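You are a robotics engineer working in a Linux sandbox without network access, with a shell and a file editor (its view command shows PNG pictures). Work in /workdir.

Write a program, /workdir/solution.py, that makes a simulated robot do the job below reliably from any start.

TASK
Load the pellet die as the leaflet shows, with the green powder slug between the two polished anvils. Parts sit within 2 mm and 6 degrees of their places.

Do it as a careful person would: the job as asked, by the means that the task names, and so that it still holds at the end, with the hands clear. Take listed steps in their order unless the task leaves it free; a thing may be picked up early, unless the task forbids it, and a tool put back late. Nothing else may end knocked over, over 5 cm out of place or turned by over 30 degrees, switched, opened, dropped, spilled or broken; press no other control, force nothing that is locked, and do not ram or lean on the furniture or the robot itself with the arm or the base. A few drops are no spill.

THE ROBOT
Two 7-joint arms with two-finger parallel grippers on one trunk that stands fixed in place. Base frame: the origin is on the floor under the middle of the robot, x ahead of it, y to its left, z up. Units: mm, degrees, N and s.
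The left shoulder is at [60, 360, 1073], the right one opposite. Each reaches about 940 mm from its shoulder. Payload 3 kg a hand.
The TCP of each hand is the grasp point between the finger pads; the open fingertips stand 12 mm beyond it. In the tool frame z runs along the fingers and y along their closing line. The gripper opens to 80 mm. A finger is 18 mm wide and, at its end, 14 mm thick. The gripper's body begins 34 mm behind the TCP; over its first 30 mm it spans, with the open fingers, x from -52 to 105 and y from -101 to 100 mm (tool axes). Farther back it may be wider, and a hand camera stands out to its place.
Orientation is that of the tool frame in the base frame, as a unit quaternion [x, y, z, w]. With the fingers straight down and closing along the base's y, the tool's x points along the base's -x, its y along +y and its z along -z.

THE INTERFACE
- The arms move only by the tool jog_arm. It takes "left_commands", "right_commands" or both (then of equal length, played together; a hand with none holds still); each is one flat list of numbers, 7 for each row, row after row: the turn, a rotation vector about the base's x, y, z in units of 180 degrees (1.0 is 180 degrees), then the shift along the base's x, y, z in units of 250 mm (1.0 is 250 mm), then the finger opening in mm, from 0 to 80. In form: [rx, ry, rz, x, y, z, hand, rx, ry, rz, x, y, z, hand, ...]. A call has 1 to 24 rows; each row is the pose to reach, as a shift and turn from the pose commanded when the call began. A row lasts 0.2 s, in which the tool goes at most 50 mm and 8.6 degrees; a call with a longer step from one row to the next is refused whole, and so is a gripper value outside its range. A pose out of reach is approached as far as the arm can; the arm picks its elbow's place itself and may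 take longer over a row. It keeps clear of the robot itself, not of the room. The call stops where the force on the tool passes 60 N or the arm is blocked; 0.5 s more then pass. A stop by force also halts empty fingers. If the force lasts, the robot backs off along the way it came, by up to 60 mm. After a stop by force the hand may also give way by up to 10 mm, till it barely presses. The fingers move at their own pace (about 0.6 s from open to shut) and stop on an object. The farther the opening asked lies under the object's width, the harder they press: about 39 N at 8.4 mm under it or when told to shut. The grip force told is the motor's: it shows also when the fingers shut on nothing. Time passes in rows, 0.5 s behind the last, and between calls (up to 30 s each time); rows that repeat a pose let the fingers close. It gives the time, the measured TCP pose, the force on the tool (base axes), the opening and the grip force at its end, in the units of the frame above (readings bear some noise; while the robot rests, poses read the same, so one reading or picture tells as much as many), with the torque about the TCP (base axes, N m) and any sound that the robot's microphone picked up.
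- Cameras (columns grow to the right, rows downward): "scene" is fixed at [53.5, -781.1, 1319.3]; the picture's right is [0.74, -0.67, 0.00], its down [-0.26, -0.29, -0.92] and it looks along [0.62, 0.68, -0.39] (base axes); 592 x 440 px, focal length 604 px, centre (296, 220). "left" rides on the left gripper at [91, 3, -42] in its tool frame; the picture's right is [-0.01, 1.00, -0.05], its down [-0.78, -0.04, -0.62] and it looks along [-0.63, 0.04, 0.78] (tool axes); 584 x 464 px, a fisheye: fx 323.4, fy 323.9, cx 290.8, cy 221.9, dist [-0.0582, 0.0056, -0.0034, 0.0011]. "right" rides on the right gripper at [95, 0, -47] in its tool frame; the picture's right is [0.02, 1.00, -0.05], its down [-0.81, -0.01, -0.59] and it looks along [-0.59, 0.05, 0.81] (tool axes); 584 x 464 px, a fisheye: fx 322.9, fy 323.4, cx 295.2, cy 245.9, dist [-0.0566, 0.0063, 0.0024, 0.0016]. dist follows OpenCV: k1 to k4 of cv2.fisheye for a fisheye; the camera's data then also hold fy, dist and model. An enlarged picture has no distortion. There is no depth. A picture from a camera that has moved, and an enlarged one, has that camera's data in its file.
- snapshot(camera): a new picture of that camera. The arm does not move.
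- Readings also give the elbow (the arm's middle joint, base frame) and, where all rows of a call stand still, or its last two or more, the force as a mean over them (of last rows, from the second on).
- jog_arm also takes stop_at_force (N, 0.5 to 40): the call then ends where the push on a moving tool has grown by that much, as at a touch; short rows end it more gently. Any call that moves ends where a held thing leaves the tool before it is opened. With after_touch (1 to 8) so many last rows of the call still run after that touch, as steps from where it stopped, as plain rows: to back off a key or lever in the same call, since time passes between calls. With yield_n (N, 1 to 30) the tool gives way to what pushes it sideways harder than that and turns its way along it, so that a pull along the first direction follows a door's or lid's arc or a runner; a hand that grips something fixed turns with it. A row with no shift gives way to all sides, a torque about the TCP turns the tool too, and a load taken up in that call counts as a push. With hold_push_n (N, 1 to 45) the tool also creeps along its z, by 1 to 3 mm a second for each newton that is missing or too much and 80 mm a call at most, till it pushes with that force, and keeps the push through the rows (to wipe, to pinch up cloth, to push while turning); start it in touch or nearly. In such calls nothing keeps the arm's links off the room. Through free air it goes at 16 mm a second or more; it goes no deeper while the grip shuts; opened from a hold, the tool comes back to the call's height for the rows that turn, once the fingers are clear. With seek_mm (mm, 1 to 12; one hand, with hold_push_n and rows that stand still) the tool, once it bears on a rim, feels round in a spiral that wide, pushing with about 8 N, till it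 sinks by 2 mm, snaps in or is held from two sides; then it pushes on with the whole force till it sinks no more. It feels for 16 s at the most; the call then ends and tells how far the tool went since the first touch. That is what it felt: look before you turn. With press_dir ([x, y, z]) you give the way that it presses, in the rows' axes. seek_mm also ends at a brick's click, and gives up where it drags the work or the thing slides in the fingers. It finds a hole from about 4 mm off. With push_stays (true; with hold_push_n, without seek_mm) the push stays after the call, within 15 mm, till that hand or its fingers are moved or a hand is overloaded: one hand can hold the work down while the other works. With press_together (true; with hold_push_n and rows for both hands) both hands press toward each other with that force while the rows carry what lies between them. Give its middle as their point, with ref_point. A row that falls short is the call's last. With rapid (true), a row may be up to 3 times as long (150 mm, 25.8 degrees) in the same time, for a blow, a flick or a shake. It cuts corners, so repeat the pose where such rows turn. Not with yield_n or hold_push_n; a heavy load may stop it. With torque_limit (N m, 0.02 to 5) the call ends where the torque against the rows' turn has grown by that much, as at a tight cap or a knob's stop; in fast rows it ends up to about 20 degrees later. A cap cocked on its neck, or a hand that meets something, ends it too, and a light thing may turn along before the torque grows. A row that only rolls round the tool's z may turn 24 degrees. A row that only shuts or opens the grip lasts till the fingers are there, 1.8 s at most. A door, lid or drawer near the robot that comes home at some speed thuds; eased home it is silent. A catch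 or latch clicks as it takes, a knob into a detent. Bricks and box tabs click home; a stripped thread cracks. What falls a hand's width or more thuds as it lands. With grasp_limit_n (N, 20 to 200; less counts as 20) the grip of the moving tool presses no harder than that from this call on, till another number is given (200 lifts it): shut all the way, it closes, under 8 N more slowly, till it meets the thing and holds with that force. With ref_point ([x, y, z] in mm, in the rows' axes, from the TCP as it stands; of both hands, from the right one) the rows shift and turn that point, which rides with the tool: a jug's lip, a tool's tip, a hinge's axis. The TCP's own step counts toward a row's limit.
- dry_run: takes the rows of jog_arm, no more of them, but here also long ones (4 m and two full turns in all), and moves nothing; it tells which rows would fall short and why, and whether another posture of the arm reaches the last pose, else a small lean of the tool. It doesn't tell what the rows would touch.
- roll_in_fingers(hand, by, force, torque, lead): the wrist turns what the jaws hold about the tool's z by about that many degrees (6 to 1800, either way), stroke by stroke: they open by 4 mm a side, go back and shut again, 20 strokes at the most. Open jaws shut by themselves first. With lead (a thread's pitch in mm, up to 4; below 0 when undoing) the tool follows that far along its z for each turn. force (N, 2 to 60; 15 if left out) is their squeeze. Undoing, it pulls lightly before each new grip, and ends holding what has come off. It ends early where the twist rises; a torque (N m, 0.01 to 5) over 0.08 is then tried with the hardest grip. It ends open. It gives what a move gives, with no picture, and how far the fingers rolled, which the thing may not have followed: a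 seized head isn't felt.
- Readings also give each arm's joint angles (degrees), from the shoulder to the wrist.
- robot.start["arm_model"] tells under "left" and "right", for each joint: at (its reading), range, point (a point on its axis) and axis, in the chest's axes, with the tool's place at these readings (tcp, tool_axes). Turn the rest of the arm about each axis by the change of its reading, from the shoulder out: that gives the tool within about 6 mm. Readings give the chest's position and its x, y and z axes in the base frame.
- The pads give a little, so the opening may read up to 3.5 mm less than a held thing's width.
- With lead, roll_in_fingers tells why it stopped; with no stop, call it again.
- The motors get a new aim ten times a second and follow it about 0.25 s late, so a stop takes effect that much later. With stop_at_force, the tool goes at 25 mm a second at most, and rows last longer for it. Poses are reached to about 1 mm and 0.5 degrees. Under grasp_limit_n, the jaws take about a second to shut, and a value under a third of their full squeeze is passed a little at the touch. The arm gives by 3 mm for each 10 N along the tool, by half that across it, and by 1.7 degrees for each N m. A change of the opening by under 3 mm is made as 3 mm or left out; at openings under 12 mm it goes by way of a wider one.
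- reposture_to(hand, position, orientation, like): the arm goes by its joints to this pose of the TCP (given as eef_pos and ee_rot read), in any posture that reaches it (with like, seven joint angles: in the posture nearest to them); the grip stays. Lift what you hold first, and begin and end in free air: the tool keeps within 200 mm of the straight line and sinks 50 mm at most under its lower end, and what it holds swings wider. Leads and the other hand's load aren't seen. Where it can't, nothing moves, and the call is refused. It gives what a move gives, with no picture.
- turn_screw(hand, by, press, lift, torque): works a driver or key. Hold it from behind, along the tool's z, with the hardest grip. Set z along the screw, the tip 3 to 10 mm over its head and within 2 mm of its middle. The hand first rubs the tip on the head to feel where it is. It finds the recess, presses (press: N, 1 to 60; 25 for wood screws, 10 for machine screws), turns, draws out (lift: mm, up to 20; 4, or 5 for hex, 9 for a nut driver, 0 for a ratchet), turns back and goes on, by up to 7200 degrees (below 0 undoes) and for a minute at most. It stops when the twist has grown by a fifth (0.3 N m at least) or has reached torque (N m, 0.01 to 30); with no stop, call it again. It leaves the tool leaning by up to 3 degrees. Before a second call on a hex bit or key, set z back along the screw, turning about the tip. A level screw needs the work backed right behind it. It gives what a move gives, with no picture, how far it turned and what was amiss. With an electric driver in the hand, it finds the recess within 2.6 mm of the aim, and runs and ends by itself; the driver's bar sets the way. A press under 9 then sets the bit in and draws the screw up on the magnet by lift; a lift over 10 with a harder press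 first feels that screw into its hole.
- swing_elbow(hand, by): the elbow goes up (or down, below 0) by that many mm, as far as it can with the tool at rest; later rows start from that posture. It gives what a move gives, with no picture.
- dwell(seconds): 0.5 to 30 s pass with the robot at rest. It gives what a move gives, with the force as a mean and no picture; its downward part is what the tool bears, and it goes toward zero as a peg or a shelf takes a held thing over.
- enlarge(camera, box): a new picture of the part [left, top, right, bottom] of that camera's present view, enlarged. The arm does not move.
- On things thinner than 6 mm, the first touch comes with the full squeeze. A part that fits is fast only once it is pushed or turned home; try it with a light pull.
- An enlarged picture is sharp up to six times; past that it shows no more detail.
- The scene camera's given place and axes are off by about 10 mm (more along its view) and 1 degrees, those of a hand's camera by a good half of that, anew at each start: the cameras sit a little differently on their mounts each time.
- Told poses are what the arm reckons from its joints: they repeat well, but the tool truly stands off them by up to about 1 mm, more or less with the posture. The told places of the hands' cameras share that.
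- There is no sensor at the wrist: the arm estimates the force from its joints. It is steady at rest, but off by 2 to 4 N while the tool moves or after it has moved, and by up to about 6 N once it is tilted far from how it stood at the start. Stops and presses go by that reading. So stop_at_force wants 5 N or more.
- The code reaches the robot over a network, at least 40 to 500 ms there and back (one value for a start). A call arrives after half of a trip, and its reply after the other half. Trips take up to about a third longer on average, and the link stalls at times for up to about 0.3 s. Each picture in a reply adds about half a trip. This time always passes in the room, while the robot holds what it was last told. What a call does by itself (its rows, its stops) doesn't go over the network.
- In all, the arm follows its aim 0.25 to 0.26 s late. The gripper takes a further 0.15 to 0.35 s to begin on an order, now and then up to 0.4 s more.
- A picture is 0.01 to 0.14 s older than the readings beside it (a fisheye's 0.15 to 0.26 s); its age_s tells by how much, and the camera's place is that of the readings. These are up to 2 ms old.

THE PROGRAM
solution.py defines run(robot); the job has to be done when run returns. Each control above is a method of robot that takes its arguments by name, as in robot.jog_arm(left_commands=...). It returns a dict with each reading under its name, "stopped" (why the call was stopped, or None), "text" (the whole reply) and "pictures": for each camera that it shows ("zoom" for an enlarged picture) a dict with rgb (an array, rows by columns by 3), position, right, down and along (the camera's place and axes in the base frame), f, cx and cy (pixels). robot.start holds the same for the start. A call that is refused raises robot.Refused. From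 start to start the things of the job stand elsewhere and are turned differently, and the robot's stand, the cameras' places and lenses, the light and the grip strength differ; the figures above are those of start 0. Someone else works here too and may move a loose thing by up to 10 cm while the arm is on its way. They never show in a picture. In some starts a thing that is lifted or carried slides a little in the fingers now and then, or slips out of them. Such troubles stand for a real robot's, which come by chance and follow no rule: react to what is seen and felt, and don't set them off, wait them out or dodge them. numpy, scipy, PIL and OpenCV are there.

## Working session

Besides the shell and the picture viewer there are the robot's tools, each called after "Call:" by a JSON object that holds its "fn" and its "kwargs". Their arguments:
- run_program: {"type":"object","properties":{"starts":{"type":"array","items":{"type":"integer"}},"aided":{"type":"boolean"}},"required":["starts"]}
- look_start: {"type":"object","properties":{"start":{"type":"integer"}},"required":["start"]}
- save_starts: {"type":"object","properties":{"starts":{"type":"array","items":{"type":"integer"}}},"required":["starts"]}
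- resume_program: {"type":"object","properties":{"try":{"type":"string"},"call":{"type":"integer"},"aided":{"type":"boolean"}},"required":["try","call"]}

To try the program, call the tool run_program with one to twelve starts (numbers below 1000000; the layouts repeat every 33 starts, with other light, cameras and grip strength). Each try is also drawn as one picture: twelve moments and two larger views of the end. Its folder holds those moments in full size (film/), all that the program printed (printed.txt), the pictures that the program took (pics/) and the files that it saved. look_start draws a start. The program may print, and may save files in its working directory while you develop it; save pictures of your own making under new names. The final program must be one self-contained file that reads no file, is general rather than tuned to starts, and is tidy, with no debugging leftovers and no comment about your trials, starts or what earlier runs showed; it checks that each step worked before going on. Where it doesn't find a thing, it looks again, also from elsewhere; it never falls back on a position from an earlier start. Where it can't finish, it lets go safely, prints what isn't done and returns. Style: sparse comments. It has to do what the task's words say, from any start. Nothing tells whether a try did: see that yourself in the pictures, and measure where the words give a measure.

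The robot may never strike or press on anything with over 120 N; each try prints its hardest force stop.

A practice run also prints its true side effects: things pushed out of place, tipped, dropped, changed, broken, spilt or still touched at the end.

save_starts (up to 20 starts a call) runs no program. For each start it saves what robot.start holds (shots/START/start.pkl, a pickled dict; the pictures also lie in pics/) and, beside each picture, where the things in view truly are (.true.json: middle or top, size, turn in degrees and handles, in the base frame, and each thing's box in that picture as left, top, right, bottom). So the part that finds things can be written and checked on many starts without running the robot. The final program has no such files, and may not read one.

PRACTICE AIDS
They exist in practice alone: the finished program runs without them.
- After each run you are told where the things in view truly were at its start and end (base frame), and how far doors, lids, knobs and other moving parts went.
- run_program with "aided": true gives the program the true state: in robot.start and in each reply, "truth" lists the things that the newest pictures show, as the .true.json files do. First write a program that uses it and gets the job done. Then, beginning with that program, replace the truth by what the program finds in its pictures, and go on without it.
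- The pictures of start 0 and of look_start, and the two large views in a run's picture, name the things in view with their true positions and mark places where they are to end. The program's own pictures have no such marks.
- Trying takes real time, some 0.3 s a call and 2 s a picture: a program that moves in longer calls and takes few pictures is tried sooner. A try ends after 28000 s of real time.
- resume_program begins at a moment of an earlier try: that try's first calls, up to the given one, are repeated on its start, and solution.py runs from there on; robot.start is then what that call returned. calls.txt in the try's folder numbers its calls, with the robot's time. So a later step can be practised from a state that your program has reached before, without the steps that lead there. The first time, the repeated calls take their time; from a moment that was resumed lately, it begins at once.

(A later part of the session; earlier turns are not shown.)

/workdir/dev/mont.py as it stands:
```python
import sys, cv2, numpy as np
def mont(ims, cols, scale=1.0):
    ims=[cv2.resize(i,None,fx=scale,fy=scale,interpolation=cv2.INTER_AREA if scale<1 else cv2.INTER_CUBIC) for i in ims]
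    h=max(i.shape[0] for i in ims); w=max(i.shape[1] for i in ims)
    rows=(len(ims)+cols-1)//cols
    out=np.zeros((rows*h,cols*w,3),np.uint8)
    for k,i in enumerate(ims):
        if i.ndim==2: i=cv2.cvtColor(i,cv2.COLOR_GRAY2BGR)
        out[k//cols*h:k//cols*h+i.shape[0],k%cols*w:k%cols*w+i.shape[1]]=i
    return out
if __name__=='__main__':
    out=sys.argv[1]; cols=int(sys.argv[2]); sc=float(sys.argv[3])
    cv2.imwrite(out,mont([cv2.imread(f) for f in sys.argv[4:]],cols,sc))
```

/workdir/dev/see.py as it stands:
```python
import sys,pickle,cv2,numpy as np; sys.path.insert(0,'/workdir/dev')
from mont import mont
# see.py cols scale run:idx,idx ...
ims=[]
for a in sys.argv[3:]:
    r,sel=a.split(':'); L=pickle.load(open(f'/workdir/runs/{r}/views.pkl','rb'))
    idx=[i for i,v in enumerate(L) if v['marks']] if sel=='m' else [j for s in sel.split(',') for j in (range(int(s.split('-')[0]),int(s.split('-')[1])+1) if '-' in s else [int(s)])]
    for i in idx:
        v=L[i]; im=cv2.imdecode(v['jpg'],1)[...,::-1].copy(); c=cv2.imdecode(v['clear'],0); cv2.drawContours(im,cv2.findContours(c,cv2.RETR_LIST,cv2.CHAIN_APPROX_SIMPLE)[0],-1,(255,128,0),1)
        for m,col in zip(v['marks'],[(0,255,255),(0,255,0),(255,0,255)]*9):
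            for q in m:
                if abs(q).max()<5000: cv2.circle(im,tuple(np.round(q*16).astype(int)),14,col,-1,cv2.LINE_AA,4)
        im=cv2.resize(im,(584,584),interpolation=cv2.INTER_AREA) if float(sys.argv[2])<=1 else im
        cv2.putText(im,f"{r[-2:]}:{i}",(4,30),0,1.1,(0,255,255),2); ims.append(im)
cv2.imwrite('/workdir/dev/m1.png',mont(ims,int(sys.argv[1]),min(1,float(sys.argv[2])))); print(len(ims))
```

Call:
{"fn": "run_program", "kwargs": {"starts": [9,21,12], "aided": true}}

```text
start 9: the program ran to its end; ended at 175 s after 117 calls; force stops 0; side effects: none; picture: runs/028_start9/film.png
truly, at the start (base frame, mm): die foot middle [621.0, -174.0, 868.0], turned 130.0 degrees; large seal ring middle [652.0, 180.0, 873.0], turned 174.0 degrees; polished anvil middle [618.0, 32.0, 870.0], turned -126.0 degrees; die barrel middle [717.0, 155.0, 887.0], turned -137.0 degrees; green powder slug middle [705.0, 49.0, 868.0], turned 14.0 degrees; polished anvil middle [637.0, -25.0, 870.0], turned 162.0 degrees; long plunger middle [717.0, -24.0, 888.0], turned 69.0 degrees; small seal ring middle [642.0, 103.0, 873.0], turned -4.0 degrees; die parts board middle [682.0, 70.0, 863.0], turned -97.0 degrees; die leaflet middle [669.0, -470.0, 984.0], turned -95.0 degrees; chalk suspension tube middle [850.0, -326.0, 904.0], turned -96.0 degrees; chalk suspension tube middle [841.0, -401.0, 904.0], turned -96.0 degrees
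truly, at the end (base frame, mm): die foot middle [621.0, -174.0, 868.0], turned 130.0 degrees; large seal ring middle [671.0, 174.0, 872.0], turned 175.0 degrees; polished anvil middle [620.0, 27.0, 870.0], turned -126.0 degrees; die barrel middle [729.0, 145.0, 887.0], turned -142.0 degrees; green powder slug middle [707.0, 44.0, 868.0], turned 14.0 degrees; polished anvil middle [639.0, -30.0, 870.0], turned 162.0 degrees; long plunger middle [720.0, -29.0, 888.0], turned 69.0 degrees; small seal ring middle [646.0, 98.0, 873.0], turned -5.0 degrees; die parts board middle [685.0, 64.0, 863.0], turned -97.0 degrees; balance power switch middle [934.0, 152.0, 900.0], turned to -7.0 degrees (shut -7.0, open 7.0); balance tare button middle [920.0, 17.0, 900.0], slid to -0.0 (shut 0.0, open 3.0); main bench first top drawer middle [780.0, -46.0, 679.0], slid to 0.0 (shut 0.0, open 370.0); glass rod middle [836.0, -138.0, 855.0], turned -96.0 degrees; hot plate stirrer heat dial middle [890.0, -123.0, 907.0], turned to 82.9 degrees (shut 0.0, open 240.0); balance middle [1025.0, 73.0, 887.0], turned -96.0 degrees; die leaflet middle [669.0, -470.0, 984.0], turned -95.0 degrees
truly, parts that move: balance tare button slides from 0 (shut) to 3 (open) mm: -0 at the start, -0 to -0 on the way, -0 at the end; balance power switch turns from -7 (shut) to 7 (open) degrees: -7 at the start, -7 to -7 on the way, -7 at the end; hot plate stirrer heat dial turns from 0 (shut) to 240 (open) degrees: 82.9 at the start, 82.9 to 82.9 on the way, 82.9 at the end; hot plate stirrer power switch turns from -7 (shut) to 7 (open) degrees: -7 at the start, -7 to -7 on the way, -7 at the end; hot plate stirrer speed dial turns from 0 (shut) to 240 (open) degrees: 178.1 at the start, 178.1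 to 178.1 on the way, 178.1 at the end; main bench first top drawer slides from 0 (shut) to 370 (open) mm: 0 at the start, 0 to 0 on the way, 0 at the end

start 21: the program ran to its end; ended at 207 s after 116 calls; force stops 0; side effects: the hand isn't clear of die barrel; picture: runs/028_start21/film.png
truly, at the start (base frame, mm): die foot middle [666.0, -117.0, 869.0], turned -45.0 degrees; large seal ring middle [632.0, 222.0, 872.0], turned 8.0 degrees; polished anvil middle [707.0, 88.0, 871.0], turned -43.0 degrees; die barrel middle [719.0, 200.0, 888.0], turned 18.0 degrees; green powder slug middle [644.0, 81.0, 868.0], turned -41.0 degrees; polished anvil middle [618.0, 12.0, 871.0], turned -91.0 degrees; long plunger middle [713.0, 29.0, 889.0], turned -8.0 degrees; small seal ring middle [634.0, 143.0, 873.0], turned 18.0 degrees; die leaflet middle [705.0, -422.0, 985.0], turned -90.0 degrees; die parts board middle [669.0, 114.0, 863.0], turned -90.0 degrees; balance power switch middle [865.0, 254.0, 903.0], turned to -7.0 degrees (shut -7.0, open 7.0); balance tare button middle [852.0, 111.0, 904.0], slid to -0.0 (shut 0.0, open 3.0); chalk suspension tube middle [879.0, -254.0, 906.0], turned -90.0 degrees; chalk suspension tube middle [880.0, -332.0, 906.0], turned -90.0 degrees; glass rod middle [810.0, -64.0, 856.0], turned -90.0 degrees; yellow tube rack middle [880.0, -351.0, 876.0], turned -90.0 degrees
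truly, at the end (base frame, mm): die foot middle [666.0, -117.0, 869.0], turned -45.0 degrees; large seal ring middle [652.0, 222.0, 871.0], turned -1.0 degrees; polished anvil middle [716.0, 82.0, 871.0], turned -46.0 degrees; die barrel middle [733.0, 194.0, 888.0], turned 16.0 degrees; green powder slug middle [653.0, 78.0, 868.0], turned -44.0 degrees; polished anvil middle [624.0, 10.0, 871.0], turned -95.0 degrees; long plunger middle [720.0, 21.0, 889.0], turned -11.0 degrees; small seal ring middle [647.0, 140.0, 873.0], turned 15.0 degrees; die parts board middle [682.0, 108.0, 863.0], turned -94.0 degrees; balance power switch middle [865.0, 254.0, 903.0], turned to -7.0 degrees (shut -7.0, open 7.0); balance tare button middle [852.0, 111.0, 904.0], slid to -0.0 (shut 0.0, open 3.0); glass rod middle [810.0, -64.0, 856.0], turned -90.0 degrees; balance middle [962.0, 171.0, 890.0], turned -96.0 degrees; main bench first top drawer middle [778.0, 13.0, 680.0], slid to 0.0 (shut 0.0, open 370.0); balance pan middle [1005.0, 167.0, 939.0], slid to 0.0 (shut -1.0, open 6.0); die leaflet middle [705.0, -422.0, 985.0], turned -90.0 degrees
truly, parts that move: balance power switch turns from -7 (shut) to 7 (open) degrees: -7 at the start, -7 to -7 on the way, -7 at the end; balance tare button slides from 0 (shut) to 3 (open) mm: -0 at the start, -0 to -0 on the way, -0 at the end; hot plate stirrer heat dial turns from 0 (shut) to 240 (open) degrees: 46.8 at the start, 46.8 to 46.8 on the way, 46.8 at the end; balance pan slides from -1 (shut) to 6 (open) mm: 0 at the start, 0 to 0 on the way, 0 at the end; hot plate stirrer power switch turns from -7 (shut) to 7 (open) degrees: -7 at the start, -7 to -7 on the way, -7 at the end; hot plate stirrer speed dial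 turns from 0 (shut) to 240 (open) degrees: 28 at the start, 28 to 28 on the way, 28 at the end; main bench first top drawer slides from 0 (shut) to 370 (open) mm: 0 at the start, 0 to 0 on the way, 0 at the end

start 12: the program ran to its end; ended at 224 s after 123 calls; force stops 0; side effects: none; picture: runs/028_start12/film.png
truly, at the start (base frame, mm): die foot middle [739.0, -79.0, 864.0], turned -25.0 degrees; large seal ring middle [661.0, 260.0, 869.0], turned 172.0 degrees; polished anvil middle [729.0, 126.0, 866.0], turned 92.0 degrees; die barrel middle [744.0, 262.0, 882.0], turned -13.0 degrees; green powder slug middle [672.0, 119.0, 865.0], turned -49.0 degrees; polished anvil middle [677.0, 9.0, 866.0], turned -115.0 degrees; long plunger middle [776.0, 27.0, 883.0], turned 151.0 degrees; small seal ring middle [672.0, 178.0, 869.0], turned -169.0 degrees; die leaflet middle [756.0, -361.0, 982.0], turned -88.0 degrees; die parts board middle [712.0, 152.0, 860.0], turned -83.0 degrees; balance power switch middle [898.0, 289.0, 900.0], turned to -7.0 degrees (shut -7.0, open 7.0); chalk suspension tube middle [924.0, -274.0, 900.0], turned -85.0 degrees; chalk suspension tube middle [918.0, -201.0, 900.0], turned -85.0 degrees; settled oxide tube middle [931.0, -348.0, 900.0], turned -85.0 degrees; wax tube middle [935.0, -384.0, 900.0], turned -85.0 degrees; balance tare button middle [913.0, 148.0, 901.0], slid to -0.0 (shut 0.0, open 3.0)
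truly, at the end (base frame, mm): die foot middle [739.0, -79.0, 864.0], turned -25.0 degrees; large seal ring middle [661.0, 260.0, 870.0], turned 121.0 degrees; polished anvil middle [729.0, 126.0, 866.0], turned 92.0 degrees; die barrel middle [743.0, 263.0, 882.0], turned -13.0 degrees; green powder slug middle [671.0, 119.0, 865.0], turned -50.0 degrees; polished anvil middle [677.0, 9.0, 867.0], turned -114.0 degrees; long plunger middle [776.0, 28.0, 883.0], turned 151.0 degrees; small seal ring middle [671.0, 179.0, 869.0], turned -170.0 degrees; die parts board middle [711.0, 153.0, 860.0], turned -83.0 degrees; balance power switch middle [898.0, 289.0, 900.0], turned to -7.0 degrees (shut -7.0, open 7.0); balance tare button middle [913.0, 148.0, 901.0], slid to -0.0 (shut 0.0, open 3.0); main bench first top drawer middle [793.0, 62.0, 677.0], slid to 0.0 (shut 0.0, open 370.0); glass rod middle [865.0, -17.0, 853.0], turned -85.0 degrees; hot plate stirrer heat dial middle [918.0, 8.0, 904.0], turned to 180.1 degrees (shut 0.0, open 240.0); balance middle [1008.0, 227.0, 887.0], turned -85.0 degrees; balance pan middle [1050.0, 231.0, 935.0], slid to 0.0 (shut -1.0, open 6.0)
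truly, parts that move: balance power switch turns from -7 (shut) to 7 (open) degrees: -7 at the start, -7 to -7 on the way, -7 at the end; balance tare button slides from 0 (shut) to 3 (open) mm: -0 at the start, -0 to -0 on the way, -0 at the end; hot plate stirrer heat dial turns from 0 (shut) to 240 (open) degrees: 180.1 at the start, 180.1 to 180.1 on the way, 180.1 at the end; hot plate stirrer power switch turns from -7 (shut) to 7 (open) degrees: -7 at the start, -7 to -7 on the way, -7 at the end; hot plate stirrer speed dial turns from 0 (shut) to 240 (open) degrees: 70.2 at the start, 70.2 to 70.2 on the way, 70.2 at the end; balance pan slides from -1 (shut) to 6 (open) mm: 0 at the start, 0 to 0 on the way, 0 at the end; main bench first top drawer slides from 0 (shut) to 370 (open) mm: 0 at the start, 0 to 0 on the way, 0 at the end
```

```bash
cd /workdir && for s in 9 21 12; do echo == $s; grep -E " X |STOP|Error|Setback" runs/028_start$s/out.txt | grep -v "held thing" | sed -e 's/stopped in row//' | cut -c1-170; done;  python3 dev/see.py 6 0.45 028_start9:13-18 028_start21:13-18 028_start12:13-18
```

```text
== 9
56 #13 X 0.600 0.500 tilt 0 [[47.20 18.30] [True 4.92 15.20 0.100] [7.40 19.10]] [7.40 18.50] rel [0.3 18.6 -5.4] 21
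62 #14    X after [6.6 15.9 -0.2 -19.8 6.4] 21
78 #15 X -1 0.500 tilt 20 [[47.60 17.90] [False 8.07 22.00 16.60] [22.00 16.80]] [22.00 16.70] rel [-0.8 -0.0 -3.0] 25
86 #16    X after [1.3 4.4 -0.0 -21.4 3.3] 22
101 #17 X 0.600 1 tilt 21 [[48.40 18.40] [False 8.15 44.80 24.30] [46.40 22.80]] [36.80 0.000] rel [2.5 1.4 -15.1] 22
104 #18    X after [2.4 5.5 -0.3 -22.3 4.6] 22
119 #19 X -1 1 tilt 22 [[48.00 18.20] [False 7.91 23.00 6.70] [21.80 18.70]] [21.80 18.30] rel [-3.1 0.1 -3.9] 29
126 #20    X after [2.0 6.0 -0.4 -21.7 4.4] 22
144 #21 X 0.600 0.250 tilt 22 [[47.60 18.30] [True 9.84 35.80 0.200] [0.000 10.80]] [0.000 10.80] rel [2.5 5.7 -14.7] 22
147 #22    X after [-3.6 5.5 -0.6 -21.5 1.3] 22
168 #23 X -1 0.250 tilt 21 [[48.80 17.60] [True 8.07 34.40 0.200] [7.60 20.60]] [7.40 19.70] rel [-2.6 19.9 -6.6] 22
175 #24    X after [18.9 -5.5 -0.4 -3.4 19.6] 20
== 21
78 #13 X 0.600 0.500 tilt 6 [[50.10 16.00] [True 5.27 42.00 0.000] [20.60 0.100]] [7.30 42.80] rel [-0.6 20.4 -5.8] 18
86 #14    X after [6.6 18.5 -0.5 -18.0 4.8] 19
106 #15 X -1 0.500 tilt 18 [[22.90 15.80] [False 7.90 22.80 16.20] [22.80 15.80]] [22.80 16.40] rel [0.2 0.3 -0.2] 23
115 #16    X after [-0.0 0.6 -0.7 -16.3 -0.3] 16
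134 #17 X 0.600 1 tilt 16 [[50.30 18.20] [True 8.52 39.70 0.800] [15.80 0.000]] [0.000 48.10] rel [-0.2 2.5 -16.0] 16
138 #18    X after [2.7 -1.5 -0.6 -10.4 0.0] 16
152 #19 X -1 1 tilt 10 [[50.30 18.40] [False 8.13 49.80 25.70] [50.00 21.00]] [41.00 0.000] rel [3.2 -0.2 -16.1] 17
156 #20    X after [2.6 -1.8 -0.8 -10.7 0.6] 16
177 #21 X 0.600 0.250 tilt 10 [[50.10 17.40] [True 9.04 31.50 0.900] [7.20 0.100]] [0.000 0.200] rel [3.7 19.7 -14.9] 17
181 #22    X after [21.6 -6.4 -3.1 -9.6 -1.9] 17
203 #23 X -1 0.250 tilt 9 [[49.30 17.60] [False 7.68 48.90 22.00] [49.00 21.80]] [45.50 0.100] rel [6.3 0.3 -12.7] 17
206 #24    X after [20.2 -3.2 -1.0 -11.1 -1.2] 16
== 12
87 #13 X 0.600 0.500 tilt 0 [[44.40 16.00] [False 6.39 44.40 16.50] [38.40 0.000]] [6.90 0.000] rel [-0.1 -0.2 -14.4] 2
91 #14    X after [-0.4 -0.0 1.0 2.5 0.2] 2
106 #15 X -1 0.500 tilt 2 [[45.30 16.50] [True 3.43 33.60 0.000] [20.40 15.20]] [20.40 16.70] rel [-7.1 -0.7 -0.4] 2
114 #16    X after [7.8 -4.0 0.3 7.1 21.3] 22
130 #17 X 0.600 1 tilt 22 [[44.10 16.90] [True 8.82 29.40 0.200] [2.10 0.100]] [0.000 42.60] rel [-2.9 2.0 -15.6] 21
134 #18    X after [10.7 -3.0 -0.2 4.9 20.1] 21
150 #19 X -1 1 tilt 20 [[45.30 16.70] [True 7.51 27.60 0.200] [6.60 19.50]] [6.30 19.00] rel [3.0 -19.3 -5.1] 21
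159 #20    X after [-7.4 -16.5 -0.4 17.7 -7.5] 19
180 #21 X 0.600 0.250 tilt 19 [[45.30 16.80] [True 3.64 33.30 0.000] [12.30 0.100]] [6.90 32.70] rel [-0.9 -17.8 -3.9] 18
190 #22    X after [17.0 -4.6 -0.4 4.8 18.9] 19
213 #23 X -1 0.250 tilt 19 [[44.40 18.50] [False 7.93 20.40 16.10] [20.40 15.90]] [20.40 16.50] rel [1.8 0.1 -1.9] 24
223 #24    X after [0.2 -0.2 1.3 4.1 1.5] 4
18
```

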